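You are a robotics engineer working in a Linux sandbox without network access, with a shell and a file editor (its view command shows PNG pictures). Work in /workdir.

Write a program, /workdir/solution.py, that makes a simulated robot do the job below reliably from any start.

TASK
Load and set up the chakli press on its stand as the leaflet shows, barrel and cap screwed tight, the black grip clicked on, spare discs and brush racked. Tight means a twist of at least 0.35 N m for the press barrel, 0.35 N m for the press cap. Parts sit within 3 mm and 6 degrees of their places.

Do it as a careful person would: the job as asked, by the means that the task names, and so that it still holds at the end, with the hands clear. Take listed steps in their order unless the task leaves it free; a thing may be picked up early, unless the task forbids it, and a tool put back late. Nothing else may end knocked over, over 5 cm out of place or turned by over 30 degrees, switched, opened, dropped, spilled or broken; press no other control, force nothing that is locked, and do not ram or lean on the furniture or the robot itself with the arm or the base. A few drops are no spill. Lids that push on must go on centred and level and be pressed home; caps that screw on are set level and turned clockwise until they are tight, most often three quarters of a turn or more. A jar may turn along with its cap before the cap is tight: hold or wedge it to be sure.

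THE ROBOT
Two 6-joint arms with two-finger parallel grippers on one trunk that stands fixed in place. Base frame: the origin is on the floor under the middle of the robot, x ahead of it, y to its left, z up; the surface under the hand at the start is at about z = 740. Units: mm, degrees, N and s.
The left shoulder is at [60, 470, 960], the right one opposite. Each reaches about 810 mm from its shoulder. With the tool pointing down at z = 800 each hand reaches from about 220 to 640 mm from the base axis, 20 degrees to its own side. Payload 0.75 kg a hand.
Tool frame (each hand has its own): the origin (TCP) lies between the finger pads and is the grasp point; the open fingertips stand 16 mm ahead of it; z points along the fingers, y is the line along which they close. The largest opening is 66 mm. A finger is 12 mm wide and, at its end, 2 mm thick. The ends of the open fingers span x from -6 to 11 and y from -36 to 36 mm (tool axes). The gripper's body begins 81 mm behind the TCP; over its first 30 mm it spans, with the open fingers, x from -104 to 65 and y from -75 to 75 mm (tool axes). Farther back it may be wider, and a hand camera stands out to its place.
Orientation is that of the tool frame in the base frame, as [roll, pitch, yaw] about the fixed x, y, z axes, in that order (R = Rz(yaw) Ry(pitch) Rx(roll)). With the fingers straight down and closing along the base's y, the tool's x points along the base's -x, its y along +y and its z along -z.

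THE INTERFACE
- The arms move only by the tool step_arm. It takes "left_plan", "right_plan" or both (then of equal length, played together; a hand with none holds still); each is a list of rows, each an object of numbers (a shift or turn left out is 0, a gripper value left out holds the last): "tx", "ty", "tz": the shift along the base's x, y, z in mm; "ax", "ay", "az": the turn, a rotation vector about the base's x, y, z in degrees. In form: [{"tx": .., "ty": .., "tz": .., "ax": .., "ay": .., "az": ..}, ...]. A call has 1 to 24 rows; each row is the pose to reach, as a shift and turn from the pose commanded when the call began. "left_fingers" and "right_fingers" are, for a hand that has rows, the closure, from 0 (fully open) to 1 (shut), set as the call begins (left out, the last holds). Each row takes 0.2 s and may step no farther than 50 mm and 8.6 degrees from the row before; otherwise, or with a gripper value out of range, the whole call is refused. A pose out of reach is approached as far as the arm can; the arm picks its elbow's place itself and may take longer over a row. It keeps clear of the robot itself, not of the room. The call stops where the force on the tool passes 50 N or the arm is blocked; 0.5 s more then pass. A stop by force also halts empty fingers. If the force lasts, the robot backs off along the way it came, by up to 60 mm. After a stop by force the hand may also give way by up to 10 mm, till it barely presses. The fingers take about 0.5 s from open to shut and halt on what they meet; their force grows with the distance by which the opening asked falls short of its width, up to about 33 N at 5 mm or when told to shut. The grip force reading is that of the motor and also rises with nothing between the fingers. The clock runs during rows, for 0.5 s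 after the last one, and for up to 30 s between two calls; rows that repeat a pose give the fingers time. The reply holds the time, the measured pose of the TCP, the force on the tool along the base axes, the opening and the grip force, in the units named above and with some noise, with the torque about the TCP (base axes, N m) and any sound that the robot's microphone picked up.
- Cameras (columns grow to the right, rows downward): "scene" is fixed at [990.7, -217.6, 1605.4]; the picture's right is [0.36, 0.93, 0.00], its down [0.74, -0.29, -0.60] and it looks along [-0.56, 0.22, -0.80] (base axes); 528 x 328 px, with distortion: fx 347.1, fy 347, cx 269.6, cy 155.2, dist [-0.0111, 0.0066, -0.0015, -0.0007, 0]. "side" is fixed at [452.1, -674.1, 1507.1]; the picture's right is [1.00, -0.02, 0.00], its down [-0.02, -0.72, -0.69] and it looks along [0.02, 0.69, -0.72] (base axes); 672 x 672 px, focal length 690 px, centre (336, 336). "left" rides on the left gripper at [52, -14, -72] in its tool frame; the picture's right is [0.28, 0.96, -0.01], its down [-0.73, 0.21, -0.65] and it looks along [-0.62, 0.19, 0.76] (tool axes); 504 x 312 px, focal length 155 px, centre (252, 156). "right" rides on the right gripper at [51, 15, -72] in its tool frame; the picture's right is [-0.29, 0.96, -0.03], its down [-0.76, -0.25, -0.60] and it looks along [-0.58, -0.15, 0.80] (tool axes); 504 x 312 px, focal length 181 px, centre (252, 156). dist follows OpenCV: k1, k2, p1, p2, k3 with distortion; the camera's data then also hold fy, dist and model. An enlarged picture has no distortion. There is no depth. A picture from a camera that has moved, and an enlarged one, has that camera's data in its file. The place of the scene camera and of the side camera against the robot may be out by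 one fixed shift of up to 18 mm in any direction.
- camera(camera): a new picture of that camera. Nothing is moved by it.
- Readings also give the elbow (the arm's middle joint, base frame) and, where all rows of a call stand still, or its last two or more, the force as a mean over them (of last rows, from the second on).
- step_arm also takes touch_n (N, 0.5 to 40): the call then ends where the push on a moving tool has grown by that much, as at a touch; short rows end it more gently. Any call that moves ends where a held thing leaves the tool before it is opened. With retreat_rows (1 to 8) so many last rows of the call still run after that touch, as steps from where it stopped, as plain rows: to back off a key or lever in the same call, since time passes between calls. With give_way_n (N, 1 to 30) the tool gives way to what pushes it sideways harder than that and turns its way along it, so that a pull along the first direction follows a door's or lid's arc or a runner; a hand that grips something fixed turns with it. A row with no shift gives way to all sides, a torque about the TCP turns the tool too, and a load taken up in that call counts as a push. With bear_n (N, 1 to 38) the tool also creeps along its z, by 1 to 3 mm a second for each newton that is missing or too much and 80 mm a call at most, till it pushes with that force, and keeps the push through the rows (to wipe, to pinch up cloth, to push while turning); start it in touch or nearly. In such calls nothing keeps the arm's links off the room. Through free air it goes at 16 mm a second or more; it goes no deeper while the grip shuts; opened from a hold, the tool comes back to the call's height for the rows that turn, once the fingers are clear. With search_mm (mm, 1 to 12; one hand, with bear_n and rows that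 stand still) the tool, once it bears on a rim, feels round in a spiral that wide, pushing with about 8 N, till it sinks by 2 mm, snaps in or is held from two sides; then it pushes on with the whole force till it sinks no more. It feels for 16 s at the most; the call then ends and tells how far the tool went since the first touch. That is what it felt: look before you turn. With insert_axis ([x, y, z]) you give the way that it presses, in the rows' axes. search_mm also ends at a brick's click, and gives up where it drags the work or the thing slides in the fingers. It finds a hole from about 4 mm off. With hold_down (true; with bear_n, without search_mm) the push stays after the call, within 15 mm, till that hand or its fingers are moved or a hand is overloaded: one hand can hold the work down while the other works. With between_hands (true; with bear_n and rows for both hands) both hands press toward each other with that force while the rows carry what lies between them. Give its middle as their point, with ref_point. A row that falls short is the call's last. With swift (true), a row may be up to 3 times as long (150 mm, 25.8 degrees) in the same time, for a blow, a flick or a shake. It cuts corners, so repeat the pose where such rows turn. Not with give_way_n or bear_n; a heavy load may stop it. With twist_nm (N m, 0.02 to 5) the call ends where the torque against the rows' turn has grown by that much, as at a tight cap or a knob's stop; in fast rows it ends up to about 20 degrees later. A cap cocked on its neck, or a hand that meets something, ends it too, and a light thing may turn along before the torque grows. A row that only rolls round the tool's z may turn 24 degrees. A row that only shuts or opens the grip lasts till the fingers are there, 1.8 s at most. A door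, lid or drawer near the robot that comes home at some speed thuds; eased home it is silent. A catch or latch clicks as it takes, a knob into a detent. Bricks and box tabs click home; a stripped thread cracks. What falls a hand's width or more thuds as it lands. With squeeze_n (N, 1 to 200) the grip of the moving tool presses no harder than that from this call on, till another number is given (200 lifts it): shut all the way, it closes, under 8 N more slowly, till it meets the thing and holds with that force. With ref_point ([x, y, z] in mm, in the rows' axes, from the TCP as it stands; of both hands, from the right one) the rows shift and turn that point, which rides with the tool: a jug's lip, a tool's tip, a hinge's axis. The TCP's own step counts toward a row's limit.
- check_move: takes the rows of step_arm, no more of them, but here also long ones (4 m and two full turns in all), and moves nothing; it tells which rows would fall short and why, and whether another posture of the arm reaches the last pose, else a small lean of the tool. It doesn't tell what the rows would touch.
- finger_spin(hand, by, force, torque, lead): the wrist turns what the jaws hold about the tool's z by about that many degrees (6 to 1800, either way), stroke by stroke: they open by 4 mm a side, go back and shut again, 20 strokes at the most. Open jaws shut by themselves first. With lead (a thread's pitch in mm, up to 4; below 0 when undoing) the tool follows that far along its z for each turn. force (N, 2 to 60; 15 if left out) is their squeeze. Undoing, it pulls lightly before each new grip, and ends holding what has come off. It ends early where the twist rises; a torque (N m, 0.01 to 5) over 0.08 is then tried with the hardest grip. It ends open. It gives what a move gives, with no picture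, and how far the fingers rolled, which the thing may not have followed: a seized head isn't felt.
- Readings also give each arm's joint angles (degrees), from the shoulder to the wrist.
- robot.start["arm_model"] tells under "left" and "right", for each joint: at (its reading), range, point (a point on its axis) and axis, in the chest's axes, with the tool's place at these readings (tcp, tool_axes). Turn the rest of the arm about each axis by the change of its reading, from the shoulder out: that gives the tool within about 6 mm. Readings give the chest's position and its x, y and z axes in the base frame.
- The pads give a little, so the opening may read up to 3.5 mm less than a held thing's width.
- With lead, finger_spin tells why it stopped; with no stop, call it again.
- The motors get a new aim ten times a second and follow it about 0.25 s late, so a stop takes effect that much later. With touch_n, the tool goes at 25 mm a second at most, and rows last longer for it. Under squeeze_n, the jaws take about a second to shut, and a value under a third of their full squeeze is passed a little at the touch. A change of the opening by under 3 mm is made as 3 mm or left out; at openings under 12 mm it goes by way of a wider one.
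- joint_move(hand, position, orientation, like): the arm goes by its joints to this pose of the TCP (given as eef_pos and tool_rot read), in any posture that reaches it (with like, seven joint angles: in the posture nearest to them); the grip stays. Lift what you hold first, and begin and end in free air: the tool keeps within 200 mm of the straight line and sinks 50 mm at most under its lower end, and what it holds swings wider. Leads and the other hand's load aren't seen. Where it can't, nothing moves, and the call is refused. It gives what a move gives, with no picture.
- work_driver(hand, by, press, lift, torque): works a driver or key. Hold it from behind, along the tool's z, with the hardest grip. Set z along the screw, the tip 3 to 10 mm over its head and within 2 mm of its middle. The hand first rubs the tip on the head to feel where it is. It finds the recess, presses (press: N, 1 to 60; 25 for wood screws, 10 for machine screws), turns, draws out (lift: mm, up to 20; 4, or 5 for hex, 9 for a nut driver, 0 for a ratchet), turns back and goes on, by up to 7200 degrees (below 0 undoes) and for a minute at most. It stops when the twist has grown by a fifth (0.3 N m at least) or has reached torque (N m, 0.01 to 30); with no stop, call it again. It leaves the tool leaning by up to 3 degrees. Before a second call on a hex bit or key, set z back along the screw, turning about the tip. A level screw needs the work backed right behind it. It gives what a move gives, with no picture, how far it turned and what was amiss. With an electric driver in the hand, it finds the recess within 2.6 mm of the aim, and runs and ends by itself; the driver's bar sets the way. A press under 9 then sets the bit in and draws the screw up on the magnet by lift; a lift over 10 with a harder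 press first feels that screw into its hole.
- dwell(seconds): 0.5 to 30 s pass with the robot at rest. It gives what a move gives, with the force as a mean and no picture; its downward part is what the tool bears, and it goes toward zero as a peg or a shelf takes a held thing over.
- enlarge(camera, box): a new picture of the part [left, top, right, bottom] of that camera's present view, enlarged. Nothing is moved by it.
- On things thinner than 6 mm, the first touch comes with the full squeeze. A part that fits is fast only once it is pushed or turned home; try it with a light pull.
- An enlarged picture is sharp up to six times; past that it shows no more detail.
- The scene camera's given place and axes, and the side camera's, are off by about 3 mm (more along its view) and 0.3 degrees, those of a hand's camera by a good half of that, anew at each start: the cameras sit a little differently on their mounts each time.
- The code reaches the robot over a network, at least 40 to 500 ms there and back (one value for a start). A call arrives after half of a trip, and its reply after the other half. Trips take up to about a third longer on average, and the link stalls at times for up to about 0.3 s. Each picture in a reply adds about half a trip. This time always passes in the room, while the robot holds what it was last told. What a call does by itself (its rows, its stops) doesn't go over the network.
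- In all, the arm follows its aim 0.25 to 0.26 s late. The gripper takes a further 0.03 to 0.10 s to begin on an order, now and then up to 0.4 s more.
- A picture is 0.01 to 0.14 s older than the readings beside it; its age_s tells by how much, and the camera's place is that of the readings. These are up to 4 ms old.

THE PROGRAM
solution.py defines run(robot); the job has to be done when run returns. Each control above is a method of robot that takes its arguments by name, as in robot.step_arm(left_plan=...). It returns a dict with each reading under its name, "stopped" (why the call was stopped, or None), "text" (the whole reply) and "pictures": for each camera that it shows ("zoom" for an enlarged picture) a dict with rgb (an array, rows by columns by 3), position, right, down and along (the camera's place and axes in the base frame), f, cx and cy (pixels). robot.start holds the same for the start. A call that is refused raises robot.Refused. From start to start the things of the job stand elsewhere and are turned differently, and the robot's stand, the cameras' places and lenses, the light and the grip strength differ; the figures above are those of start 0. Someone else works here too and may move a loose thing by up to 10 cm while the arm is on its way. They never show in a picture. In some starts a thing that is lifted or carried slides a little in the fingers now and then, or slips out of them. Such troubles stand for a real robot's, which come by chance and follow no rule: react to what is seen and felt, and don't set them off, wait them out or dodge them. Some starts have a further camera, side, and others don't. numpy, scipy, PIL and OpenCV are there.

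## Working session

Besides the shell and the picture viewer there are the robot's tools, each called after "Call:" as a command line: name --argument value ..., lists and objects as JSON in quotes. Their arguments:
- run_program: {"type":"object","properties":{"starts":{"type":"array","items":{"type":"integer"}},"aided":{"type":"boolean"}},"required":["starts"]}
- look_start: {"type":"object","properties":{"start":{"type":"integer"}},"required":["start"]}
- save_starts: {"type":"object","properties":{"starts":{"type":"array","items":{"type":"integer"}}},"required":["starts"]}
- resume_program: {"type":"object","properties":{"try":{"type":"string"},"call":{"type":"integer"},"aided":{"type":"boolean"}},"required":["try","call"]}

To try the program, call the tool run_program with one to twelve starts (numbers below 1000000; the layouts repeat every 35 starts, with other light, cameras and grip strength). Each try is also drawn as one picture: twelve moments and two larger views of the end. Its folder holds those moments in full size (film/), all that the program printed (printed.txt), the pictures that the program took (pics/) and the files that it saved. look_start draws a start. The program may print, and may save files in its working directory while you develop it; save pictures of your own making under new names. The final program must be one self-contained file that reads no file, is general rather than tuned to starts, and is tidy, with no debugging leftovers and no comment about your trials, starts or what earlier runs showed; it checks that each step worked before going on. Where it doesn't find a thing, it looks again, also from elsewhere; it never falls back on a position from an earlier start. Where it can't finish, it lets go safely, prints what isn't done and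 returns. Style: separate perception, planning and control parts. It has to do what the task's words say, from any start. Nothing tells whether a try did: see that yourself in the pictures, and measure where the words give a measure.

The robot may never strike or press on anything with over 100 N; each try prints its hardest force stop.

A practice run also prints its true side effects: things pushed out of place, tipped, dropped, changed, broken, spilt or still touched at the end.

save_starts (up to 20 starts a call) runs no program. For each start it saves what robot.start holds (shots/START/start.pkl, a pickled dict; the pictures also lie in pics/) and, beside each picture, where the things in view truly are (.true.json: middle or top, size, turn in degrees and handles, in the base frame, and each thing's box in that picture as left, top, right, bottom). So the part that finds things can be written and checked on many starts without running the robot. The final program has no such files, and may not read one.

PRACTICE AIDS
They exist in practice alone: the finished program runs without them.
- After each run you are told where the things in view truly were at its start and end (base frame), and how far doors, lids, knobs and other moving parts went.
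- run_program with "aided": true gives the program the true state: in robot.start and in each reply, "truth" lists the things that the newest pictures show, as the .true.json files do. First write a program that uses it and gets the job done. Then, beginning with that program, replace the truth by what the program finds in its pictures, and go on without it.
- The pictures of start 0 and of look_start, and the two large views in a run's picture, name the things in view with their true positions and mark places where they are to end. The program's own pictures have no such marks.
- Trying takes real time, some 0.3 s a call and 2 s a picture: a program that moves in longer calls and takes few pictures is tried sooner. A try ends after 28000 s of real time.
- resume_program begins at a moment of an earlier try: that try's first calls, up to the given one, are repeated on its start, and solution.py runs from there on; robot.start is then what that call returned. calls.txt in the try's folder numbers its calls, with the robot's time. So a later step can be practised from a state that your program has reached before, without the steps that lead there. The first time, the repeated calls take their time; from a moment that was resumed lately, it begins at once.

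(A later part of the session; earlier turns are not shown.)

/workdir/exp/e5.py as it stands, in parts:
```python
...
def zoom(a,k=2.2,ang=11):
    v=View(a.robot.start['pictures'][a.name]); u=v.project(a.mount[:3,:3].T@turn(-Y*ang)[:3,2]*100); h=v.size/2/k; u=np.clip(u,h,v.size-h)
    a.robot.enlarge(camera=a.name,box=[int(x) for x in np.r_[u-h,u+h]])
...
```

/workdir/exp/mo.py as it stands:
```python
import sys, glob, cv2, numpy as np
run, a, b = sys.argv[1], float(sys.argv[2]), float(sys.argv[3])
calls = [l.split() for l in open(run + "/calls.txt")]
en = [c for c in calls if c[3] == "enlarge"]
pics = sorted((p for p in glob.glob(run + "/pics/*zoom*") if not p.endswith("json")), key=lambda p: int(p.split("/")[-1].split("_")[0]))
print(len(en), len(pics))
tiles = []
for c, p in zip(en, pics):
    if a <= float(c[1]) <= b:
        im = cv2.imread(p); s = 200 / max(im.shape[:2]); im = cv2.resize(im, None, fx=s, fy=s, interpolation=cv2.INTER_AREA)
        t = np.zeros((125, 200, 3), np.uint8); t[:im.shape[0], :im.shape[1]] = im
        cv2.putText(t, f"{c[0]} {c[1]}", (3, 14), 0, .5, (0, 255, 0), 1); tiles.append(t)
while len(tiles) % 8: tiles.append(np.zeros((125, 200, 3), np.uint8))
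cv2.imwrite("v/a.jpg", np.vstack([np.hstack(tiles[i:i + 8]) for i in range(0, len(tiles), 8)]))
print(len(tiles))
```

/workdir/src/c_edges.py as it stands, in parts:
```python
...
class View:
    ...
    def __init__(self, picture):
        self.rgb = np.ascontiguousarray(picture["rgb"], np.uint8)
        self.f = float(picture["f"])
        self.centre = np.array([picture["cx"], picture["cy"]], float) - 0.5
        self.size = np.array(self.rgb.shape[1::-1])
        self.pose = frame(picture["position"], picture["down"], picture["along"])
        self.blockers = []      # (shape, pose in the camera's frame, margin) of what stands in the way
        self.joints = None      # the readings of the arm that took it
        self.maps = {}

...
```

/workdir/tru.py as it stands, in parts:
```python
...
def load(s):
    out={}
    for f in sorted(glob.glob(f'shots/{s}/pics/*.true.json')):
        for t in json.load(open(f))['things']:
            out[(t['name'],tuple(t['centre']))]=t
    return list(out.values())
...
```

```bash
cd /workdir; cat src/f_scene.py
```

```text
# ============================================================================ perception: the things on the table

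class Part:
    """One thing of the job, at the scale of this press."""

    def __init__(self, kind, scale):
        self.kind, self.name, self.scale = kind, kind.name, scale
        self.shape = kind.shape.scaled(scale)
        corners = self.shape.corners
        self.middle = (corners.min(axis=0) + corners.max(axis=0)) / 2
        self.pose = None
        self.mounted = False    # whether it rides on the stand
        self.anchor = None      # its pose in the stand's frame, once it is fast there
        turns = [turn(Z * a) for a in np.arange(0, 360, kind.period or 10)]
        flips = [np.eye(4), turn(X * 180, self.middle)][:1 + kind.reversible]
        self.symmetries = np.array([a @ b for b in flips for a in turns])

    @property
    def centre(self):
        return carry(self.pose, self.middle)

    def resting(self, tilt=0, height=0):
        """Its pose when it lies with this tilt, its middle over the origin."""
        pose = turn(Y * tilt) @ shift(-self.middle)
        return shift(Z * (height - carry(pose, self.shape.corners)[:, 2].min())) @ pose

    def ways_to_lie(self, tilt, height=0, step=12):
        """Its poses when it lies with this tilt, turned every way in steps of so many degrees."""
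        period = (180 if self.kind.reversible else 360) if tilt else self.kind.period
        return [turn(Z * yaw) @ self.resting(tilt, height) for yaw in np.arange(0, period or 1, step)]

    def ways_to_fall(self):
        """Its poses in every attitude, its middle at the origin."""
        return [turn(Z * yaw) @ turn(Y * tilt) @ turn(Z * spin) @ shift(-self.middle)
                for tilt in range(0, 91 if self.kind.reversible else 181, 15)
                for yaw in np.linspace(0, 360, int(28 * np.sin(np.radians(tilt))) + 1, endpoint=False)
                for spin in range(0, self.kind.period or 1, 15)]

    def settled(self, pose, tolerance=3):
        """A pose that is nearly one of rest, made exactly so."""
        for tilt, _ in self.kind.rests:
            for wanted in (tilt, 180 - tilt)[:1 + self.kind.reversible]:
                excess = angle_between(pose[:3, 2], Z) - wanted
                if abs(excess) < tolerance:
                    return turn(unit(np.cross(pose[:3, 2], Z)) * excess, carry(pose, self.middle)) @ pose
        return pose

    def offset(self, pose, other):
        """How far apart two poses of this part are, in mm and in degrees, its symmetries aside."""
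        tilt = angle_between(pose[:3, 2], other[:3, 2])
        angle = min(tilt, 180 - tilt) if self.kind.reversible else tilt
        if self.kind.period:
            angle = min(length(difference(alike, other)[3:]) for alike in pose @ self.symmetries)
        return length(carry(pose - other, self.middle)), angle

    def solids(self):
        return [carry(self.pose, hull.corners) for hull, _ in self.shape.solids]

    def screens(self, pose):
        """The shape and pose of the holder that may hide its foot, if it stands as it does in one."""
        (radius, height), (tilt, raised) = self.kind.holder, self.kind.rests[0]
        if height <= raised or abs(angle_between(pose[:3, 2], Z) - tilt) > 20:
            return []
        foot = [*carry(pose, self.middle)[:2], carry(pose, self.shape.corners)[:, 2].min()]
        return [(Shape(50).prism(polygon(radius, -5, 8), height + 5), shift(foot))]

    def overlaps(self, pose, other):
        def reaches_into(a, a_pose, b, b_pose):
            shrunk = [0.6 * hull.corners + 0.4 * hull.corners.mean(axis=0) for hull, _ in a.shape.solids]
            core = np.vstack([a.middle, *shrunk])
            return b.shape.distance(carry(inverse(b_pose) @ a_pose, core)).min() < (8 if a.kind is b.kind else 0)
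        return reaches_into(self, pose, other, other.pose) or reaches_into(other, other.pose, self, pose)


@dataclass(eq=False)
class Match:
    """Where pictures put a part: `score` is the share of its edges that they bear out, `shown` their length."""
    pose: np.ndarray
    score: float = 0.0
    shown: float = 0.0

    @property
    def good(self):
        return self.score > 0.42 and self.shown > 40

    @property
    def evidence(self):
        return (self.score - 0.4) * np.sqrt(self.shown)

    @property
    def sure(self):
        return self.score > 0.6 and self.evidence > 7


def match(part, pose, views, sigmas, reaches, blockers=(), play=(0, 0, 0), axes=np.eye(3)):
    """Fit a part to pictures whose cameras may each be out by `play` mm along their own axes.

    `sigmas` tell how far it may be shifted along, and turned about, the axes; `blockers` may hide it.
    """
    middle = carry(pose, part.middle)

    def placed(x):
        return shift(axes @ x[:3]) @ turn(axes @ x[3:6], middle) @ pose

    def sight(number, view):
        back = inverse(view.pose)
        return Sight(view, part.shape, lambda x: shift(x[6 + 3 * number:][:3]) @ back @ placed(x),
                     [(shape, back @ place, 0.3) for shape, place in blockers])

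    sights = [sight(*numbered) for numbered in enumerate(views)]
    fit = fit_edges(sights, np.r_[sigmas, np.tile(play, len(views))], reaches)
    return Match(placed(fit.unknowns), fit.score, fit.counts.sum() * part.shape.spacing)


def match_held(part, view, tool, squash, wobble):
    """Fit a part that is held, perhaps squashed, and may have slid or swung between the pads."""
    flatten = tool @ np.diag([1, squash, 1, 1]) @ inverse(tool)
    view.blockers = [blocker for blocker in view.blockers if blocker[0] is not part.shape]
    if part.kind.tint:
        view.tint(part.kind.tint, part.pose[:3, 3], 14)

    def fit_from(pose):
        return match(part, pose, [view], [2, 0.5, 2, wobble, 4, wobble], [4, 2.5, 1.5, 1, 0.7], axes=tool[:3, :3])

    found = fit_from(flatten @ part.pose)
    if found.score < 0.62:
        swung = [turn(tool[:3, 1] * angle, carry(tool, Z * 8)) @ flatten @ part.pose for angle in range(-36, 37, 12)]
        slid = [shift(s) @ pose for pose in swung for s in likely_shifts(view, part.shape, pose, 10, 1, tool[:3, ::2])]
        found = max([found] + [fit_from(pose) for pose in slid],
                    key=lambda other: (other.score - (0.25 if other is found else 0.3)) * other.shown)
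    show("held", [Contour(view, part.shape, inverse(view.pose) @ found.pose)], f"{found.score:.2f}")  # DEV
    found.pose = inverse(flatten) @ found.pose
    found.pose = frame(found.pose[:3, 3], found.pose[:3, 1], found.pose[:3, 2])
    return found


def best_views(part, pose, views, count=3):
    """The views that show most of a part."""
    sparse = part.shape.thinned(60)
    shares = []
    for view in views:
        seen_as = inverse(view.pose) @ pose
        in_sight = view.contains(view.project(carry(seen_as, part.middle)), -30)
        contour = Contour(view, sparse, seen_as) if in_sight else ()
        shares.append(len(contour) and len(contour) / contour.total)
    return [views[i] for i in np.argsort(shares)[::-1][:count] if shares[i] > 0.5]


def landings(part, spots, step):
    """Each attitude of a part, with a grid of spots on the ground raised so that it just touches the ground there."""
    ground, (rows, columns) = np.pad(spots[..., 2], 20, mode="edge"), spots.shape[:2]
    for pose in part.ways_to_fall():
        points = carry(pose, part.shape.thinned(100).creases[:, :3])
        cells = (0.85 * points[:, :2] / step).round().astype(int) + 20
        heights = [ground[i:i + rows, j:j + columns] - z for (i, j), z in zip(cells, points[:, 2])]
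        yield pose, np.dstack([spots[..., :2], np.max(heights, axis=0)])


def search(part, options, views, step, count):
    """The likeliest places of a part. The options are poses, each with the grid of spots where it may lie so."""
    sparse = part.shape.thinned(100)
    guesses = [(score, shift(spots[row, column]) @ pose) for pose, spots in options
               for score, row, column in summits(vote(views, sparse, pose, spots, step, 160), 3, count)]
    tried, matches = [], []
    for _, pose in sorted(guesses, key=lambda guess: -guess[0]):
        if len(tried) < count and all(length(carry(pose - p, part.middle)) > 2.5 * step
                                      or part.offset(pose, p)[1] > 25 for p in tried):
            tried.append(pose)
            if chosen := best_views(part, pose, views):
                found = match(part, pose, chosen, [5, 5, 4, 6, 6, 12], [7, 4, 2.5, 1.5], part.screens(pose), (1, 1, 0))
                found.score -= max(0.0, echo(part, found.pose, chosen) - 0.25)
                matches.append(found)
    return matches


def echo(part, pose, views):
    """How well a part also fits when slid on by its own size: so it does where only a long edge was matched."""
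    size, sparse = np.ptp(part.shape.corners, axis=0).max(), part.shape.thinned(100)
    ways = [sign * way for way in (pose[:3, 2], unit(np.cross(pose[:3, 2] + 1e-3 * X, Z))) for sign in (1, -1)]
    supports = [np.concatenate([Contour(view, sparse, inverse(view.pose) @ shift(way * size) @ pose).support(0.9)
                                for view in views]) for way in ways]
    return max(support.sum() / (len(support) + 10) for support in supports)


def find_board(views, stand, side, top):
    """The board to one side of the stand: the corners of its top."""
    shape = Shape(5).prism(rectangle(-152, 152, -120, 120, -BOARD_HEIGHT), BOARD_HEIGHT)
    spots = grid(340, 580, -100, 100, 8) + [0, stand[1, 3] + side * 280, top]
    guesses = [(score, shift(spots[row, column]) @ turn(Z * yaw)) for yaw in range(-24, 25, 3)
               for score, row, column in summits(vote(views, shape.thinned(150), turn(Z * yaw), spots, 14, 900), 2, 1)]
    boards = []
    for _, pose in sorted(guesses, key=lambda guess: -guess[0])[:4]:
        def placed(x):
            return nudged(pose, [*x[:3], 0, 0, x[3]]) @ np.diag([1 + x[4], 1 + x[5], 1, 1])
        sights = [Sight(view, shape, lambda x, back=inverse(view.pose): back @ placed(x)) for view in views]
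        fit = fit_edges(sights, [20, 20, 2, 5, 0.04, 0.04], [20, 12, 6, 3, 2])
        oddness = np.maximum(np.abs(fit.unknowns[4:]) - 0.07, 0).sum()
        boards.append((fit.score - 4 * oddness, carry(placed(fit.unknowns), shape.corners[4:])))
    return max(boards, key=lambda board: board[0])[1]


def find_table_edge(views, height, things):
    """The table's near edge, as a pose whose x axis points onto the table. `things` are points known to be on it."""
    shape = Shape(8).line(-Y * 400, Y * 400)
    shape.solids.append((Hull(rectangle(1, 2, -400, 400, -2), rectangle(1, 2, -400, 400, -1)), None))
    edges = []
    for yaw in np.arange(-14, 14.1, 0.5):
        pose = turn(Z * yaw)
        nearest = carry(inverse(pose), things)[:, 0].min()
        spots = grid(nearest - 120, nearest + 10, 0, 0, 3) + Z * height
        edges += [(score, shift(spots[row, 0]) @ pose)
                  for score, row, _ in summits(vote(views, shape, pose, spots, 4, 900), 2, 1)]
    score, pose = max(edges, key=lambda edge: edge[0])
    say("table edge", score, pose[0, 3], heading(pose[:, 0]))  # DEV
    return pose if score > 0.55 else shift([things[:, 0].min(), 0, height])


class Scene:
    """What is known of the table and of everything on it."""

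    def __init__(self, stand_pose, scale):
        self.scale = scale
        self.stand = Part(STAND, scale)
        self.stand.pose = stand_pose
        self.table = stand_pose[2, 3] - STAND_HEIGHT * scale
        self.parts = [Part(kind, scale) for kind in
                      [DISC] * len(SLOTS) + [RING, STAR, BARREL, DOUGH, PLUNGER, WING, CAP, GRIP, BRUSH]]
        self.boards, self.holders, self.edge = [], [], None

    def part(self, kind):
        return next(part for part in self.parts if part.kind is kind)

    def known(self, *but):
        return [part for part in [self.stand, *self.parts] if part.pose is not None and part not in but]

    def missing(self):
        return [part for part in self.parts if part.pose is None]

    def move_stand(self, pose):
        change = pose @ inverse(self.stand.pose)
        for part in self.known():
            if part.mounted or part is self.stand:
                part.pose = change @ part.pose if part.anchor is None else pose @ part.anchor

    def make_fast(self, part):
        """Take a part to stay upright on the pocket's axis, at the height at which it was last seen."""
        pose = inverse(self.stand.pose) @ part.settled(part.pose)
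        part.anchor = shift((POCKET * self.scale - pose[:3, 3]) * [1, 1, 0]) @ pose
        part.pose = self.stand.pose @ part.anchor

    def chart(self, views):
        """Find the boards and the table's edge."""
        self.boards = [find_board(views, self.stand.pose, side, self.table + BOARD_HEIGHT) for side in (1, -1)]
        self.edge = find_table_edge(views, self.table, np.vstack(self.boards + self.stand.solids()))

    def note_holders(self):
        """Mark the room that the rack, blocks and holder take under and beside the parts that came on them."""
        for part in self.known(self.stand):
            radius, height = part.kind.holder
            if radius:
                self.holders.append(polygon(radius, self.table + BOARD_HEIGHT + height, 12, centre=part.centre))

    def ground(self, spots):
        """The spots, set on the table, on a board or on the stand."""
        spots = spots * [1, 1, 0] + Z * self.table
        heights = [STAND_HEIGHT * self.scale, BOARD_HEIGHT, BOARD_HEIGHT]
        for corners, height in zip([self.stand.solids()[0], *self.boards], heights):
            inside = Hull(corners + Z * 50, corners - Z * 50).distance(spots.reshape(-1, 3)) < 0
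            spots[inside.reshape(spots.shape[:-1]), 2] = self.table + height
        return spots

    def sunk(self, part, pose):
        """How far a part at a pose reaches below the ground there."""
        corners = carry(pose, part.shape.corners)
        return (self.ground(0.8 * corners + 0.2 * carry(pose, part.middle)) - corners)[:, 2].max()

    def plausible(self, part, found):
        """Whether a part could be where it was found: over the table, not sunk into it, and clear of the others.

        A sure find may reach into the place of another part, which it will have pushed aside.
        """
        centre = carry(found.pose, part.middle)
        if part.kind is DISC and abs(found.pose[2, 2]) < 0.3 and self.ground(centre[None])[0, 2] > self.table + 20:
            return False    # an empty slot of the stand looks like a disc seen edge on
        return (carry(inverse(self.edge), centre)[0] > 0
                and self.sunk(part, found.pose) < 6 + 10 * (part.kind is not DISC)
                and all(length(other.centre - centre) > 12 for other in self.known(part))
                and not any(part.overlaps(found.pose, other) for other in self.known(part)
                            if other.kind is part.kind or not found.sure))

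    def offers(self, views, leeway, area=(220, 720, -600, 620), step=5):
        """Finds for the missing parts. By `leeway`, these lie as usual (0), at rest (1) or anyhow (2)."""
        spots, offers = self.ground(grid(*area, step)), []
        for part in {part.name: part for part in self.missing()}.values():
            count = 9 * sum(other.kind is part.kind for other in self.parts) + 4 * leeway ** 2
            options = landings(part, spots, step) if leeway == 2 else [
                (pose, spots) for rest in part.kind.rests[:1 + leeway] for pose in part.ways_to_lie(*rest)]
            offers += [(found, part.kind) for found in search(part, options, views, step, count)
                       if found.score > (0.45 if leeway else 0.55)]
        return offers

    def adopt(self, offers):
        """Place missing parts by the best offers that are plausible, using those up. Returns the parts and finds."""
        adopted = []
        for found, kind in sorted(offers, key=lambda offer: -offer[0].evidence):
            part = next((part for part in self.missing() if part.kind is kind), None)
            if part and self.plausible(part, found):
                part.pose = part.settled(found.pose)
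                say("found", part.name, part.centre, part.pose[:3, 2], found.score, found.evidence)  # DEV
                offers.remove((found, kind))
                adopted.append((part, found))
        return adopted

    def reconsider(self, part, views):
        """Give a part the attitude, about where it was found, that close pictures bear out best."""
        x, y, _ = part.centre
        spots = self.ground(grid(x - 54, x + 54, y - 54, y + 54, 3))
        finds = [found for found in search(part, landings(part, spots, 3), views, 3, 12) if self.plausible(part, found)]
        part.pose = max([Match(part.pose), *finds], key=lambda found: found.evidence).pose

    def neighbours(self, part, *but):
        return [other for other in self.known(part, *but) if length(other.centre - part.centre) < 170]

    def refine(self, part, views, reach=0, sigmas=(3, 3, 2.5, 3, 3, 6), tips=()):
        """Fit a part to close pictures, near where it is thought to be, or else tipped from there by some angles."""
        def best_of(poses):
            return max((match(part, pose, views, sigmas, [4, 2.5, 1.5, 1], others + part.screens(pose), play)
                        for pose in poses), key=lambda found: found.evidence)

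        others = [(other.shape, other.pose) for other in self.neighbours(part)]
        play = (0.5, 0.5, 1) if len(views) > 1 else (0, 0, 1)
        shifts = [np.zeros(3)]
        if reach:
            ray = unit(part.centre - views[-1].pose[:3, 3])
            across = likely_shifts(views[-1], part.shape, part.pose, reach, 2)
            shifts += [5 * ray, -5 * ray, *across] if sigmas[2] else [s - ray * s[2] / ray[2] for s in across]
        found = best_of(shift(s) @ part.pose for s in shifts)
        if tips and found.score < 0.6:
            tipped = best_of(part.pose @ turn(axis * angle) for angle in tips for axis in polygon(1, 0, 8))
            found = tipped if tipped.score > max(0.5, found.score + 0.05) else found
        show(part.name, [Contour(views[-1], part.shape, inverse(views[-1].pose) @ found.pose)], f"{found.score:.2f}")  # DEV
        say("  see", part.name, found.score, int(found.shown), carry(found.pose - part.pose, part.middle), difference(found.pose, part.pose)[3:])  # DEV
        return found
```

```bash
cd /workdir; sed -n 150,215p src/b_models.py; python - <<'E'
import json,glob,numpy as np,cv2
run="runs/063_start280"
calls=[l.split() for l in open(run+"/calls.txt")]
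en=[c for c in calls if c[3]=="enlarge"]
js=sorted(glob.glob(run+"/pics/*zoom.json"),key=lambda p:int(p.split("/")[-1].split("_")[0]))
d=json.load(open(run+"/pics/661_zoom.json")); print(d)
P=np.array(d["position"]); a=np.array(d["along"]); W=P+a*(760-P[2])/a[2]; print(W)
tiles=[]
for c,p in zip(en,js):
    if float(c[1])>1190: break
    d=json.load(open(p)); R=np.array([d["right"],d["down"],d["along"]]); im=cv2.imread(p[:-4]+"png")
    g=np.stack(np.meshgrid(np.arange(-100,100,1.),np.arange(100,-100,-1.)),-1); g=np.dstack([g,np.zeros((200,200))])+W
    q=(g-d["position"])@R.T
    if q[100,100,2]<10: continue
    uv=q[...,:2]/q[...,2:]*d["f"]+[d["cx"],d["cy"]]
    if not(0<uv[100,100,0]<im.shape[1] and 0<uv[100,100,1]<im.shape[0]): continue
    t=cv2.remap(im,uv[...,0].astype("f4"),uv[...,1].astype("f4"),cv2.INTER_LINEAR); cv2.putText(t,f"{c[0]} {c[1]}",(3,14),0,.5,(0,255,0),1); tiles.append(t)
tiles=tiles[-24:]
while len(tiles)%8: tiles.append(tiles[0]*0)
cv2.imwrite("v/a.jpg",np.vstack([np.hstack(tiles[i:i+8]) for i in range(0,len(tiles),8)]))
E
```

```text
@dataclass(eq=False)
class Kind:
    name: str
    shape: Shape
    period: int         # the least turn about its axis that leaves it the same; 0 if it is round
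    reversible: bool
    rests: list         # how it may lie: (tilt of its axis, height of what it lies on)
    holds: list
    soft: bool = False
    holder: tuple = (0, 0)      # radius and height of the room taken by what it is first found on
    ragged: float = 0.0         # the share of its outline that is too rough to match in a close picture
    blind_lean: float = 45.0    # a hand that leans this far onto its camera judges the part or its seat badly
    tint: tuple = ()            # a mix of red, green and blue in which its foot shows, but no brass behind that


SLIGHT, WIDE, STEEP = (0, 8, 16, 24, 32, 40), range(0, 91, 10), range(50, 91, 10)
ALL_ROUND = range(52, 173, 12)      # the leans for a part that has fallen over
BY_FACES = holds((13, 0, 1.2), 2.4, 8, [0], [Z], -X)
BY_RIM = holds((0, 0, 1.2), 45, 2.5, SLIGHT)
BY_RIM_ON_EDGE = holds((0, 0, 1.2), 45, 1.5, STEEP, cost=8)
OFF_THE_TABLE = low_holds((0, 0, 0), 45, (0, 36, 42, 48))
BY_PIN = holds((0, 0, 80), 6.9, 4.5, (0, 10, 20))     # the fingertips can bear on the shoulder of the plunger's rod
BY_EITHER_END = holds((0, 0, 72), 14, 4, ALL_ROUND[:7], cost=4) + holds((0, 0, 10), 9.8, 3, ALL_ROUND[1:6], cost=4)
BESIDE_WINGS = level(50, 70, 90, 110, 130)

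STAND = Kind("stand", stand_shape(), 360, False, [], in_pocket(SLIGHT[:4]) + in_pocket(SLIGHT[4:], cost=8))
DISC = Kind("spare disc", disc_shape(), 0, True, [(90, 0), (0, 0)],
            BY_FACES + BY_RIM_ON_EDGE + OFF_THE_TABLE, holder=(34, 15))
RING = Kind("ring", ring_shape(), 60, False, [(0, 0), (90, 0)],
            holds((0, 0, 14), 58, 5.5, SLIGHT[:3], [X]) + holds((0, 0, 14), 58, 4, SLIGHT, [X], cost=1)
            + holds((0, 0, 9), 58, 3, ALL_ROUND, [X], cost=4))
STAR = Kind("star disc", star_shape(), 0, True, [(0, 9), (0, 0)],
            BY_RIM + BY_RIM_ON_EDGE + OFF_THE_TABLE, holder=(14, 6))
BARREL = Kind("barrel", barrel_shape(), 0, False, [(86, 0), (0, 0)],
              holds((0, 0, 81), 47.5, 7, SLIGHT[:4]) + holds((0, 0, 34), 47.5, 10, range(50, 131, 10)))
DOUGH = Kind("dough", dough_shape(), 0, True, [(0, 0), (90, 0)],     # it drops truest from an upright hand
             holds((0, 0, 48), 36, 6, WIDE[:2]) + holds((0, 0, 48), 36, 6, WIDE[2:], cost=1), soft=True)
PLUNGER = Kind("plunger", plunger_shape(), 0, False, [(0, 0), (102, 0)],
               holds((0, 0, 62), ROD_WIDTH, 9, SLIGHT) + holds((0, 0, 42), ROD_WIDTH, 5, STEEP))
WING = Kind("wing grip", wing_shape(), 180, True, [(0, 8), (0, 0)],
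            holds((0, 0, 3), 60, 7, SLIGHT, BESIDE_WINGS) + holds((0, 0, 3), 60, 5, SLIGHT, BESIDE_WINGS, cost=1)
            + low_holds((0, 0, 0), 60, SLIGHT, BESIDE_WINGS), holder=(62, 1.5), blind_lean=27)
CAP = Kind("cap", cap_shape(), 0, False, [(0, 0), (90, 0)],
           holds((0, 0, 10), 56, 6, SLIGHT) + holds((0, 0, 10), 56, 4, ALL_ROUND, cost=4))
GRIP = Kind("black grip", grip_shape(), 0, False, [(0, 0), (81, 0)],
            holds((0, 0, 16), 42, 8, SLIGHT) + holds((0, 0, 16), 42, 6, ALL_ROUND, cost=4))
BRUSH = Kind("brush", brush_shape(), 0, False, [(0, 0), (88, 0)],
             holds((0, 0, 72), 14, 8, SLIGHT) + holds((0, 0, 42), 9.8, 3, STEEP) + BY_EITHER_END,
             holder=(32, 21), ragged=0.1, blind_lean=13, tint=(-1.3, 0, 2))


@dataclass
class Tightening:
    """How a thread is done up: the holds, the twist (N m), the push (N) that keeps the stand from turning along."""
    holds: list
    twist: float
    push: float
    beats: int      # how long the twist is kept up, since a thread that meets its seat goes on yielding


BY_NECK, BY_SKIRT = holds((-2, 0, 73.5), 47.5, 0, (0, 10, 20)), holds((-2, 0, 4.5), 56, 0, (0, 10, 20))
BARREL_HOME, BARREL_AGAIN = Tightening(BY_NECK, 0.9, 14, 28), Tightening(BY_NECK, 0.85, 14, 8)
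CAP_HOME = Tightening(BY_SKIRT, 0.65, 7, 5)     # less than the barrel's twist, which would turn with the wing grip
BY_WINGS_RING = holds((-2, 0, 3), 60, 4, (0, 10, 20))
LEAD = 2.0
{'position': [340.7, 174.5, 891.5], 'right': [0.988, -0.0556, 0.1437], 'down': [-0.0678, -0.9943, 0.0817], 'along': [0.1383, -0.0905, -0.9862], 'f': 256.9, 'cx': 245.3, 'cy': 244.9, 'age_s': 0.027}
[359.1409349  162.43272156 760.        ]
```

View /workdir/v/a.jpg

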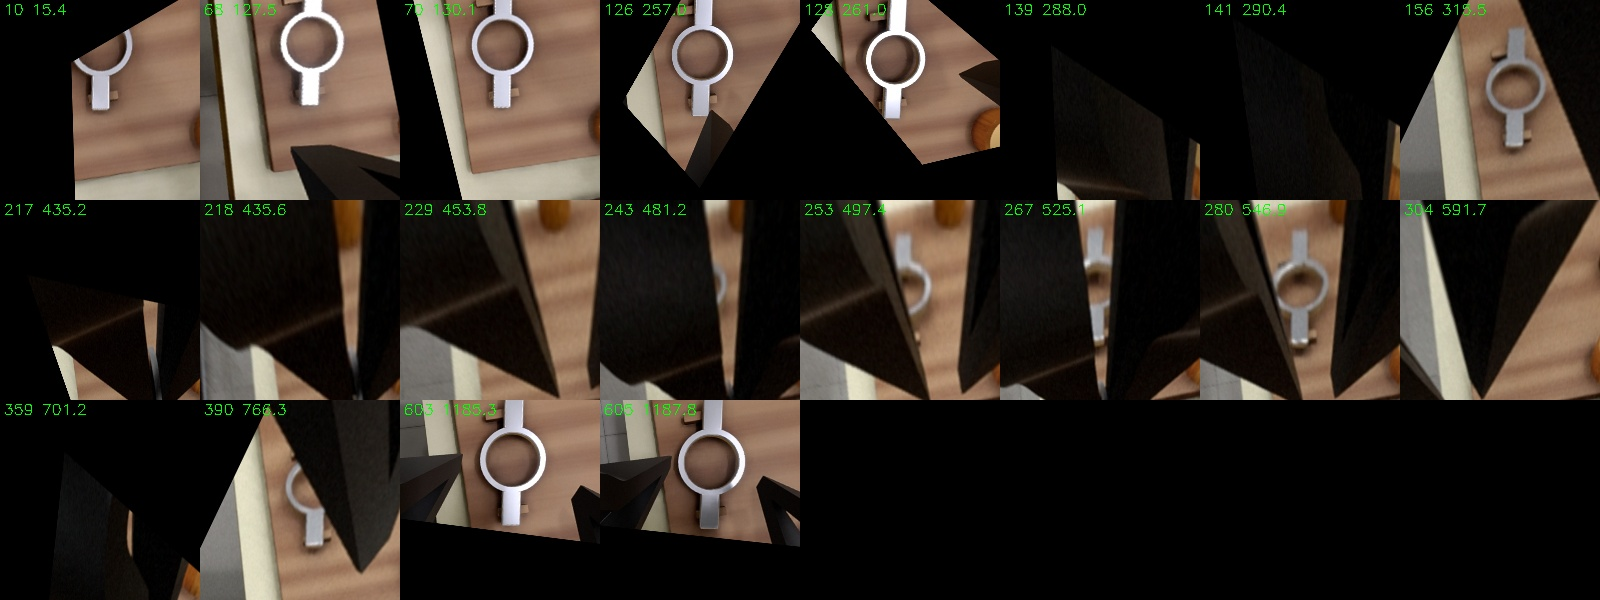

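```bash
cd /workdir; grep -h "see wing grip" runs/062_*/log.txt runs/059_*/log.txt | awk '{print $5}' | sort -n | awk '{a[NR]=$1} END{print NR, a[1],a[int(NR*.05)],a[int(NR*.25)],a[int(NR*.5)],a[NR]}'; grep -h "see wing grip" runs/062_start270/log.txt; grep -h "see ring" runs/062_*/log.txt runs/059_*/log.txt | awk '{print $4}' | sort -n | awk '{a[NR]=$1} END{print NR, a[1],a[int(NR*.05)],a[int(NR*.25)],a[int(NR*.5)],a[NR]}'; grep -h "found wing" runs/062_*/log.txt runs/059_*/log.txt; cat exp/bh2.py | head -60; cat dev.py | head -80
```

```text
125 wing wing wing wing wing
[680 1176s cpu68]   see wing grip 0.71 752 [-0.33 -0.34  1.42] [-2.    1.25 -0.37]
[682 1178s cpu69]   see wing grip 0.69 740 [-0.43  0.41 -1.19] [-1.37 -1.48  0.09]
[682 1178s cpu69]   see wing grip 0.71 1485 [ 0.15 -0.19  1.01] [ 0.12 -0.41 -0.04]
[721 1244s cpu70]   see wing grip 0.68 877 [ 0.03 -0.21  1.15] [ 0.74 -0.14  0.39]
[836 1472s cpu74]   see wing grip 0.62 582 [-0.82  1.34 -1.39] [-0.87  0.95 -5.12]
147 see see see see see
[82 135s cpu28] found wing grip [336.27 373.18 770.51] [0. 0. 1.] 0.75 16.09
[82 126s cpu26] found wing grip [329.74 282.11 769.48] [0. 0. 1.] 0.73 15.69
[82 127s cpu26] found wing grip [422.42 166.85 757.31] [-0.06 -0.02  1.  ] 0.78 17.08
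[82 127s cpu26] found wing grip [323.94 271.33 759.43] [0. 0. 1.] 0.74 16.24
[82 135s cpu33] found wing grip [330.14 258.17 760.19] [0. 0. 1.] 0.77 17.49
[82 142s cpu32] found wing grip [340.14 181.61 766.51] [ 0. -0.  1.] 0.81 15.94
[82 133s cpu28] found wing grip [389.1  272.48 767.35] [ 0. -0.  1.] 0.73 15.07
[82 129s cpu28] found wing grip [343.34 351.58 766.02] [0. 0. 1.] 0.76 16.55
[82 141s cpu27] found wing grip [330.05 191.02 760.22] [ 0. -0.  1.] 0.76 13.23
[82 139s cpu28] found wing grip [335.48 268.56 756.6 ] [-0.01  0.09  1.  ] 0.7 13.79
[82 136s cpu31] found wing grip [356.49 323.7  765.25] [0. 0. 1.] 0.72 14.3
[82 138s cpu29] found wing grip [394.76 262.14 773.8 ] [ 0. -0.  1.] 0.74 14.8
[82 129s cpu24] found wing grip [324.09 271.38 759.19] [0. 0. 1.] 0.74 16.03
[82 130s cpu23] found wing grip [364.57 189.04 762.88] [ 0. -0.  1.] 0.8 15.52
[82 127s cpu23] found wing grip [353.37 242.15 767.69] [0. 0. 1.] 0.72 15.03
[82 129s cpu22] found wing grip [339.27 264.84 774.54] [0. 0. 1.] 0.76 16.79
[82 128s cpu22] found wing grip [344.14 280.77 771.65] [0. 0. 1.] 0.73 15.44
[613 1056s cpu83] found wing grip [412.84 122.83 801.35] [0.09 0.79 0.61] 0.75 9.93
[630 1126s cpu134] found wing grip [291.61  19.   817.19] [-1.    0.07  0.07] 0.54 5.73
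[634 1162s cpu142] found wing grip [415.85 -77.96 800.49] [ 0.77 -0.4   0.5 ] 0.62 5.44
[639 1177s cpu149] found wing grip [288.2  -20.09 803.25] [-1.    0.07  0.07] 0.61 5.32
[678 1239s cpu417] found wing grip [ 494.55 -348.94  780.81] [0.06 0.93 0.37] 0.85 18.89
[682 1276s cpu424] found wing grip [ 497.43 -348.94  780.38] [0.05 0.93 0.37] 0.85 18.32
[686 1290s cpu431] found wing grip [ 472.61 -346.8   778.18] [0.05 0.93 0.36] 0.86 16.59
[724 1354s cpu682] found wing grip [ 487.73 -348.89  789.96] [-0.06 -0.99 -0.09] 0.84 17.48
[730 1394s cpu689] found wing grip [ 502.35 -349.57  788.23] [0.06 0.99 0.08] 0.82 17.02
[82 134s cpu23] found wing grip [336.33 373.09 769.94] [0. 0. 1.] 0.75 16.14
[82 125s cpu24] found wing grip [347.08 229.11 769.05] [0. 0. 1.] 0.75 15.23
[82 125s cpu23] found wing grip [350.97 195.05 772.45] [ 0. -0.  1.] 0.79 15.28
[82 148s cpu23] found wing grip [376.48 239.59 757.61] [ 0. -0.  1.] 0.75 16.4
[82 127s cpu24] found wing grip [343.2  232.44 759.67] [ 0. -0.  1.] 0.77 17.17
[82 157s cpu23] found wing grip [308.42 342.64 766.33] [0. 0. 1.] 0.77 16.22
[82 127s cpu23] found wing grip [337.61 192.97 773.6 ] [0. 0. 1.] 0.76 14.09
import sys; sys.path.insert(0,'/workdir')
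from dev import *
D=pickle.load(open('/workdir/exp/bh.pkl','rb'))
ims=[];G={}
def mk(o,rgb):
    P=o['tool']@o['mount']
    v=View(dict(rgb=rgb,f=o['f'],cx=o['c'][0]+.5,cy=o['c'][1]+.5,position=P[:3,3],down=P[:3,1],along=P[:3,2]))
    v.blockers=[(fingers_shape(round(o['gap'])),inverse(o['mount']),1.0)]; return v
for o in D:
    tool=o['tool']; row=[]
    for mode in (0,1):
        part=Part(BRUSH if mode else replace(BRUSH,tint=()),o['scale'])
        nominal=shift(carry(tool,np.array([4,0,8.]))-Z*72*o['scale'])
        part.pose=tool@inverse(G[o['run'],mode]) if (o['run'],mode) in G and o['run']!='253' else nominal
        v=mk(o,o['rgb']); f=match_held(part,v,tool,1,1.5)
        if f.good: G[o['run'],mode]=inverse(f.pose)@tool
        sw=difference(f.pose,nominal)[3:]@tool[:3,:3]
        row+=[round(f.score,2),int(f.shown),sw[:2].round(1),((f.pose-nominal)[:3,3]@tool[:3,:3]).round(1),'|']
    ims.append(draw(v,[Contour(v,part.shape,inverse(v.pose)@f.pose)],1,f"{o['run']} {o['n']}")[:290,150:360])
    print(o['run'],o['n'],*row)
sheet(ims,7)
import os
os.environ['OPENBLAS_NUM_THREADS']='1'
import glob,pickle,json,time,itertools
for _f in sorted(glob.glob('/workdir/src/[a-y]_*.py')): exec(compile(open(_f).read(),_f,'exec'))
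np.set_printoptions(precision=2,suppress=True,linewidth=170)
from scipy.spatial.transform import Rotation as Rot
def rpose(r,h):
    P=shift(r[h+'_eef_pos']); P[:3,:3]=Rot.from_euler('xyz',r[h+'_tool_rot'],degrees=True).as_matrix(); return P
def draw(view,contours,sc=1,text=''):
    im=cv2.resize(view.rgb,None,fx=sc,fy=sc,interpolation=cv2.INTER_CUBIC)
    for c in contours:
        for u,s in zip(c.pixels,c.support()):
            cv2.circle(im,tuple((((u+.5)*sc-.5)*16).astype(int)),12,(0,255,0) if s>.4 else (255,0,255),-1,cv2.LINE_AA,4)
    cv2.putText(im,text,(3,14),0,.45,(0,255,255),1)
    return im
def sheet(ims,cols,name='v/a.jpg',size=None):
    if size: ims=[cv2.resize(i,None,fx=min(size[0]/i.shape[1],size[1]/i.shape[0]),fy=min(size[0]/i.shape[1],size[1]/i.shape[0]),interpolation=cv2.INTER_AREA) for i in ims]
    h=max(i.shape[0] for i in ims);w=max(i.shape[1] for i in ims)
    M=np.zeros((h*((len(ims)+cols-1)//cols),w*cols,3),np.uint8)
    for k,i in enumerate(ims): M[h*(k//cols):h*(k//cols)+i.shape[0],w*(k%cols):w*(k%cols)+i.shape[1]]=i
    cv2.imwrite('/workdir/'+name,M[...,::-1],[1,90])
def S(s): return np.diag([s,s,s,1.])
def note(*a): pass
def say(*a): print(*[round(float(x),2) if isinstance(x,(float,np.floating)) else x for x in a])
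def show(*a): pass
def readlog(run,pics=True):
    if not os.path.isdir(run): run=glob.glob(f'/workdir/runs/{run}')[0]
    f=open(run+'/log.pkl','rb')
    while True:
        try: n,k,r=pickle.load(f)
        except Exception: return
        if n!='note' and pics:
            for p in (r.get('pictures') or {}).values(): p['rgb']=cv2.imdecode(np.frombuffer(p['rgb'],np.uint8),1)
        yield n,k,r
def plot(series,title='',size=(480,330),lines=False,xl=None,yl=None):
    im=np.full((size[1],size[0],3),255,np.uint8); A=np.vstack([np.c_[x,y] for x,y in series]); lo,hi=A.min(0),A.max(0)
    if xl: lo[0],hi[0]=xl
    if yl: lo[1],hi[1]=yl
    f=lambda p:(np.array([30,size[1]-18])+(np.array(p)-lo)/(hi-lo+1e-9)*[size[0]-40,-size[1]+30]).astype(int)
    for a in (0,1):
        r=(hi[a]-lo[a])/5+1e-9; st=10**np.floor(np.log10(r)); st*=5 if r/st>5 else 2 if r/st>2 else 1
        for t in np.arange(np.ceil(lo[a]/st),hi[a]/st)*st:
            p,q=lo.copy(),hi.copy(); p[a]=q[a]=t; cv2.line(im,f(p),f(q),(220,220,220) if abs(t)>1e-9 else (120,120,120)); cv2.putText(im,f'{t:.3g}',f(p)+([-8,13] if a==0 else [-29,3]),0,.33,(0,0,0))
    for (x,y),c in zip(series,itertools.cycle([(220,0,0),(0,0,220),(0,160,0),(200,120,0),(160,0,160),(0,160,160)])):
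        P=f(np.c_[x,y])
        for p in P: cv2.circle(im,p,1,c,-1)
        if lines: cv2.polylines(im,[P.astype(np.int32)],False,c)
    cv2.putText(im,title,(40,14),0,.45,(0,0,0)); return im
class Stub: pass
def views009(run):
    V=[];tag=None
    for n,k,r in readlog(run):
        if n=='start': rb=Stub(); rb.start=r; A={h:Arm(rb,h) for h in('left','right')}
        if n=='note' and k!='lag': tag=k
        if n!='note' and 'left_eef_pos' in r: last=r
        if n=='enlarge':
            a=A[k['camera']]; a.read(last); v=View(r['pictures']['zoom']); v.arm=a; v.joints=a.measured; v.gap=a.gap; v.tag=tag; V.append(v)
    return A,V,rb.start
def seat(v):
    a=v.arm; v.pose=a.chain.pose(v.joints+a.offsets)@a.mount; v.blockers=[(fingers_shape(round(v.gap)),inverse(a.mount),1.0)]; return v
def cal009(s):
    A,V,st=views009(f'009_start{s}'); stand,scale,c=pickle.load(open(f'/workdir/runs/009_start{s}/cal.pkl','rb'))
    for h,a in A.items(): a.offsets,a.mount=c[h]
    return A,[seat(v) for v in V],stand,scale
S009=[1,2,8,10,13,15,17,19,21,22,25,32]

def replay(run):
    """arms (calibrated as logged), views with .n (call number) and .arm, notes"""
    V=[];N={};i=-1
    for n,k,r in readlog(run):
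        if n=='note': N.setdefault(k,[]).append((i,*r)); continue
        i+=1
        if n=='start': rb=Stub(); rb.start=r; A={h:Arm(rb,h) for h in('left','right')}; N['start']=r
        if 'left_eef_pos' in r: last=r
        if n=='enlarge' and k['camera'] in A:
            a=A[k['camera']]; a.read(last); v=View(r['pictures']['zoom']); v.arm=a; v.joints=a.measured; v.gap=a.gap; v.n=i; v.truth=r.get('truth'); V.append(v)
    for h,a in A.items(): a.offsets,a.mount=N['cal'][0][3][h]
    return A,[seat(v) for v in V],N
```

```bash
cd /workdir; cat exp/p2.py; cat devhead.py devtail.py; sed -n 1,110p src/c_edges.py
```

```text
"""offline whole-plan costs from logged scenes"""
import sys; sys.path.insert(0,'/workdir')
from dev import *
import dev
exec(open('src/z_job.py').read())
def load(rn):
    f=f'runs/{rn}/scene.pkl'
    if not os.path.exists(f):
        N={}
        for n,k,r in readlog(rn):
            if n=='start': N['start']=r
            if n=='note' and k in('cal','scene'): N[k]=r
            if 'scene' in N: break
        pickle.dump(N,open(f,'wb'))
    N=pickle.load(open(f,'rb')); rb=Stub(); rb.start=N['start']; A=[Arm(rb,h) for h in('left','right')]
    stand,scale,c=N['cal']; sc=Scene(stand,scale); sc.boards,sc.edge,poses=N['scene']
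    for p,q in zip(sc.parts,poses): p.pose=q
    if SEED:
        rng=np.random.default_rng([SEED,int(rn.split('start')[1])])
        mid=np.vstack(sc.boards).mean(0); F=sc.edge@shift(carry(inverse(sc.edge),mid)*[0,1,0])
        G=shift([rng.uniform(205,320),rng.uniform(-100,100),F[2,3]])@turn(Z*rng.uniform(-7,7)); M=G@inverse(F)
        for p in [sc.stand,*sc.parts]: p.pose=M@p.pose
        sc.boards=[carry(M,b) for b in sc.boards]; sc.edge=M@sc.edge
        if rng.random()<.3: sc.stand.pose=sc.stand.pose@turn(Z*180)
        b=sc.part(BARREL); b.pose=turn(Z*rng.choice([-60,0,60]),b.centre)@b.pose
    sc.note_holders()
    for a in A: a.offsets,a.mount=c[a.name]; a.measured=a.chain.solve(parking(a))-a.offsets
    return sc,A
class Sim(Job):
    def __init__(s,rn): s.scene,s.arms=load(rn); s.planner=Planner(s.scene,s.arms); s.active=None; s.out=[]; s.rng=np.random.default_rng(SEED)
    def get_bearings(s): pass
    def drag_stand(s,arm,move):
        arm.load=None
        sc=s.scene; a=s.planner.stand_cost(sc.stand.pose); g=shift(move)@sc.stand.pose if move.shape==(3,) else move
        d=difference(g,sc.stand.pose)
        sc.move_stand(nudged(g,s.rng.normal(0,1,6)*[3,3,0,0,0,1.5]*(SEED>0))); s.out.append(f'drag({d[0]:.0f},{d[1]:.0f},{d[5]:.0f}){a:.0f}>{s.planner.stand_cost(sc.stand.pose):.0f}')
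    def take(s,move):
        if not np.isfinite(move.cost): raise Stuck('x')
        part=move.part; a=move.arm; a.load,a.hold,a.grasp=part,move.hold,move.grasp; s.out.append(f'{"d" if part.kind is DISC else part.name[:3]}{a.name[0].upper()}{move.cost:.0f}'); return True
    def put_aside(s,arm,place): arm.load.pose=place; arm.load=None; s.out[-1]+='~'
    def mount(s,step):
        s.step=step; a=s.fetch(step); a.load=None; p=step.part; p.pose=s.place_of(step,step.seat); p.mounted=True
        v=min(s.planner.vantages(a,p,False)[0] for a in s.arms)
        if v>32: s.out.append(f'(v{v:.0f})')
    def screw(s,part,t):
        m,a=s.planner.stroke(part,t.holds); s.out.append(f'scr{a if np.isfinite(m.cost) else m.cost}')
    def screw_barrel(s,step): pass
    def check_plunger(s,step): pass
    def retighten_barrel(s,step): pass
    def screw_cap(s,step): s.screw(step.part,CAP_HOME)
    def click_grip(s,step):
        grip,cap=step.part,s.scene.part(CAP)
        s.out.append('brace%.0f'%s.planner.brace(carry(cap.pose,Z*CAP_HEIGHT*cap.scale)+Z*3,carry(grip.pose,Z*GRIP_HEIGHT*grip.scale))[0])
SKIP_DISCS=False; SEED=int(os.environ.get('SEED',0))
def say(*a): pass
if __name__=='__main__':
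  for rn in sys.argv[1:]:
    if ':' in rn: SEED=int(rn.split(':')[0]); rn=[l for l in open('exp/layouts').read().split() if l.endswith('start'+rn.split(':')[1])][0]
    rn=os.path.basename(rn); j=Sim(rn); t=time.time()
    try: j.work()
    except Stuck as e:
        st=j.step; p=st.part; g=j.place_of(st,st.seat,st.drop); R=Relief(j.scene,p)
        f=lambda pose,r:np.minimum(j.planner.hold_costs(p,pose,r).min(axis=(1,2)),99).astype(int)
        j.out.append(f'STUCK {p.name} {p.centre[:2].astype(int)} pick{f(p.pose,None)}{f(p.pose,R)} to {g[:2,3].astype(int)} y{heading(j.scene.stand.pose[:,0]):.0f} {f(g,None)}{f(g,R)} stops{len(j.planner.stopovers(p,R))}'.replace('[ ','[').replace('  ',' '))
    import re
    if os.environ.get('BAD') and not re.search(r'STUCK|inf',' '.join(j.out)): continue
    print(SEED,rn[9:],*[o for o in j.out if os.environ.get('ALL') or not re.fullmatch(r'[a-z]+[LR][0-5]|scr2[789]0|brace[0-9]',o)],f'{time.time()-t:.0f}s',flush=True)
import os
os.environ['OPENBLAS_NUM_THREADS']='1'; os.environ['OMP_NUM_THREADS']='1'
SKIP_DISCS=False

# ---- development wrapper
import pickle as _pk, time as _tm, traceback as _tb
np.set_printoptions(precision=2,suppress=True,linewidth=200)
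class _Rec:
    def __init__(s,robot):
        s._r=robot; s.start=robot.start; s.Refused=robot.Refused; s.f=open('log.pkl','wb'); s.n=0; s.clock=0; s.truth={}; s.last=robot.start
        s.t=open('log.txt','w'); s.put('start',{},robot.start)
    def put(s,n,k,r):
        r=dict(r)
        if r.get('pictures'): r['pictures']={c:{**p,'rgb':cv2.imencode('.png',np.ascontiguousarray(p['rgb']),[16,1])[1].tobytes()} for c,p in r['pictures'].items()}
        _pk.dump((n,k,r),s.f); s.f.flush()
    def __getattr__(s,n):
        def f(**k):
            s.n+=1
            try: r=getattr(s._r,n)(**k)
            except s.Refused as e:
                s.put(n,k,{'refused':str(e)}); say('REFUSED',n,str(e)[:200]); raise
            s.put(n,k,r); s.clock=r.get('clock',s.clock); s.last=r
            if r.get('stopped'): say('STOPPED',n,r['stopped'])
            for l in r.get('text','').split('\n'):
                if any(w in l.lower() for w in ('sound','heard','thud','click','crack')): say('SOUND',l[:200])
            return r
        return f
def note(kind,*a): _pk.dump(('note',kind,a),REC.f)
def say(*a): print(f'[{REC.n} {REC.clock:.0f}s cpu{_tm.process_time():.0f}]',*[round(float(x),2) if isinstance(x,(float,np.floating)) else x for x in a],file=REC.t,flush=True)
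def show(tag,contours,text=''):
    v=contours[0].view; im=v.rgb.copy()
    for c in contours:
        for u,s in zip(c.pixels,c.support()): cv2.circle(im,tuple((u*16).astype(int)),12,(0,255,0) if s>.4 else (255,0,255),-1,cv2.LINE_AA,4)
    cv2.putText(im,f'{REC.n} {tag} {text}',(3,14),0,.45,(0,255,255),1); os.makedirs('ov',exist_ok=True)
    cv2.imwrite(f'ov/{REC.n:04d}_{tag.replace(" ","_")}.jpg',im[...,::-1],[1,85])
_run=run
def run(robot):
    global REC
    cv2.setNumThreads(1)
    REC=_Rec(robot)
    try: _run(REC)
    except Exception:
        say(_tb.format_exc()); print('CRASH',_tb.format_exc()[-300:])
    import resource
    say('END mem',resource.getrusage(0).ru_maxrss//1024)


# ============================================================================ perception: edges

class View:
    """A picture with its pinhole camera and its edge map."""

    def __init__(self, picture):
        self.rgb = np.ascontiguousarray(picture["rgb"], np.uint8)
        self.f = float(picture["f"])
        self.centre = np.array([picture["cx"], picture["cy"]], float) - 0.5
        self.size = np.array(self.rgb.shape[1::-1])
        self.pose = frame(picture["position"], picture["down"], picture["along"])
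        self.blockers = []      # (shape, pose in the camera's frame, margin) of what stands in the way
        self.joints = None      # the readings of the arm that took it
        self.maps = {}

    def project(self, points):
        """Pixels of points given in the camera's frame."""
        return self.centre + self.f * points[..., :2] / np.maximum(points[..., 2:], 1.0)

    def contains(self, pixels, margin=2):
        return ((pixels > margin) & (pixels < self.size - 1 - margin)).all(axis=-1)

    def tint(self, mix, point, radius):
        """Show what lies within a radius (mm) of a point in one mix of its colours."""
        seen = carry(inverse(self.pose), point)
        away = np.linalg.norm(np.indices(self.size).T - self.project(seen), axis=-1, keepdims=True) * seen[2] / self.f
        share = np.clip(1 + (radius - away) / 10, 0, 1)
        mixed = cv2.transform(self.rgb, np.tile(mix, (3, 1)))
        self.rgb = np.ascontiguousarray(share * mixed + (1 - share) * self.rgb, np.uint8)

    def edges(self):
        return edge_map(self.rgb)

    def blocked(self):
        """The pixels that the hand and what it holds cover."""
        mask = np.zeros(self.rgb.shape[:2], np.uint8)
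        for shape, pose, _ in self.blockers:
            for hull, _ in shape.solids:
                pixels = self.project(carry(pose, hull.corners)).clip(-3e4, 3e4).astype(np.int32)
                cv2.fillConvexPoly(mask, cv2.convexHull(pixels), 1)
        return cv2.dilate(mask, np.ones((13, 13), np.uint8)) > 0

    def clear(self, points, blockers=()):
        """Which points (camera frame) nothing hides."""
        seen = np.ones(len(points), bool)
        for shape, pose, margin in [*self.blockers, *blockers]:
            if seen.any():
                back = inverse(pose)
                seen[seen] = ~shape.hides(carry(back, points[seen]), back[:3, 3], margin)
        return seen


def edge_map(rgb, blur=0.8):
    """Per pixel: the colour gradient squared as a complex number, and the brightness gradient."""
    colour = cv2.GaussianBlur(cv2.cvtColor(rgb.astype(np.float32), cv2.COLOR_RGB2YCrCb), (0, 0), blur)
    gain = 18 / (cv2.GaussianBlur(colour[..., 0], (0, 0), 3) + 45)
    weights = np.float32([1, 1.6, 1.6])
    gx = cv2.Sobel(colour, -1, 1, 0) * weights * gain[..., None]
    gy = cv2.Sobel(colour, -1, 0, 1) * weights * gain[..., None]
    total = np.ones((1, 3), np.float32)
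    return cv2.merge([cv2.transform(gx * gx - gy * gy, total), cv2.transform(2 * gx * gy, total),
                      gx[..., 0], gy[..., 0]])


def edge_belief(power):
    """From 0 for grain to 1 for a plain edge."""
    power = np.maximum(power, 0)
    return power / (power + 9.0)


class Contour:
    """A shape's visible edges in one view, for a pose in the camera's frame."""

    def __init__(self, view, shape, pose, blockers=()):
        self.view = view
        rows = shape.outline(inverse(pose)[:3, 3])
        self.total = len(rows)
        points = carry(pose, rows[:, :3])
        pixels = view.project(points)
        along = view.project(points + 0.1 * rows[:, 3:6] @ pose[:3, :3].T) - pixels
        keep = view.contains(pixels) & (points[:, 2] > 15)
        keep &= np.linalg.norm(along, axis=1) * points[:, 2] > 0.025 * view.f
        keep[keep] = view.clear(points[keep], blockers)
        self.points, self.pixels, self.along = rows[keep, :3], pixels[keep], unit(along[keep])
        self.normals = self.along[:, ::-1] * [1, -1]
        darker = view.project(points[keep] + 0.1 * rows[keep, 6:] @ pose[:3, :3].T) - self.pixels
        self.dark = np.sign((darker * self.normals).sum(axis=1)) * rows[keep, 6:].any(axis=1)
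        self.px_per_mm = view.f / np.median(points[keep, 2]) if keep.any() else 1.0

    def __len__(self):
        return len(self.points)

    def power(self, spots):
        """The edge power across each sample at its own row of pixel spots."""
        e = cv2.remap(self.view.edges, spots.astype(np.float32), None, cv2.INTER_LINEAR)
        nx, ny = self.normals.T[..., None].astype(np.float32)
        power = e[..., 0] * (nx * nx - ny * ny) + e[..., 1] * (2 * nx * ny)
        power = np.maximum(2 * power - np.hypot(e[..., 0], e[..., 1]), 0)
        return power * ((e[..., 2] * nx + e[..., 3] * ny) * self.dark[:, None] <= 0)

    def profile(self, reach):
        steps = np.arange(-reach, reach + 1)
        spots = self.pixels[:, None] + steps[:, None] * self.normals[:, None]
        return np.mean([np.sqrt(self.power(spots + side * self.along[:, None])) for side in (-1.5, 0, 1.5)], axis=0)

    def candidates(self, reach, count=4):
        """The strongest edges across each sample: their offsets in pixels and their beliefs."""
```

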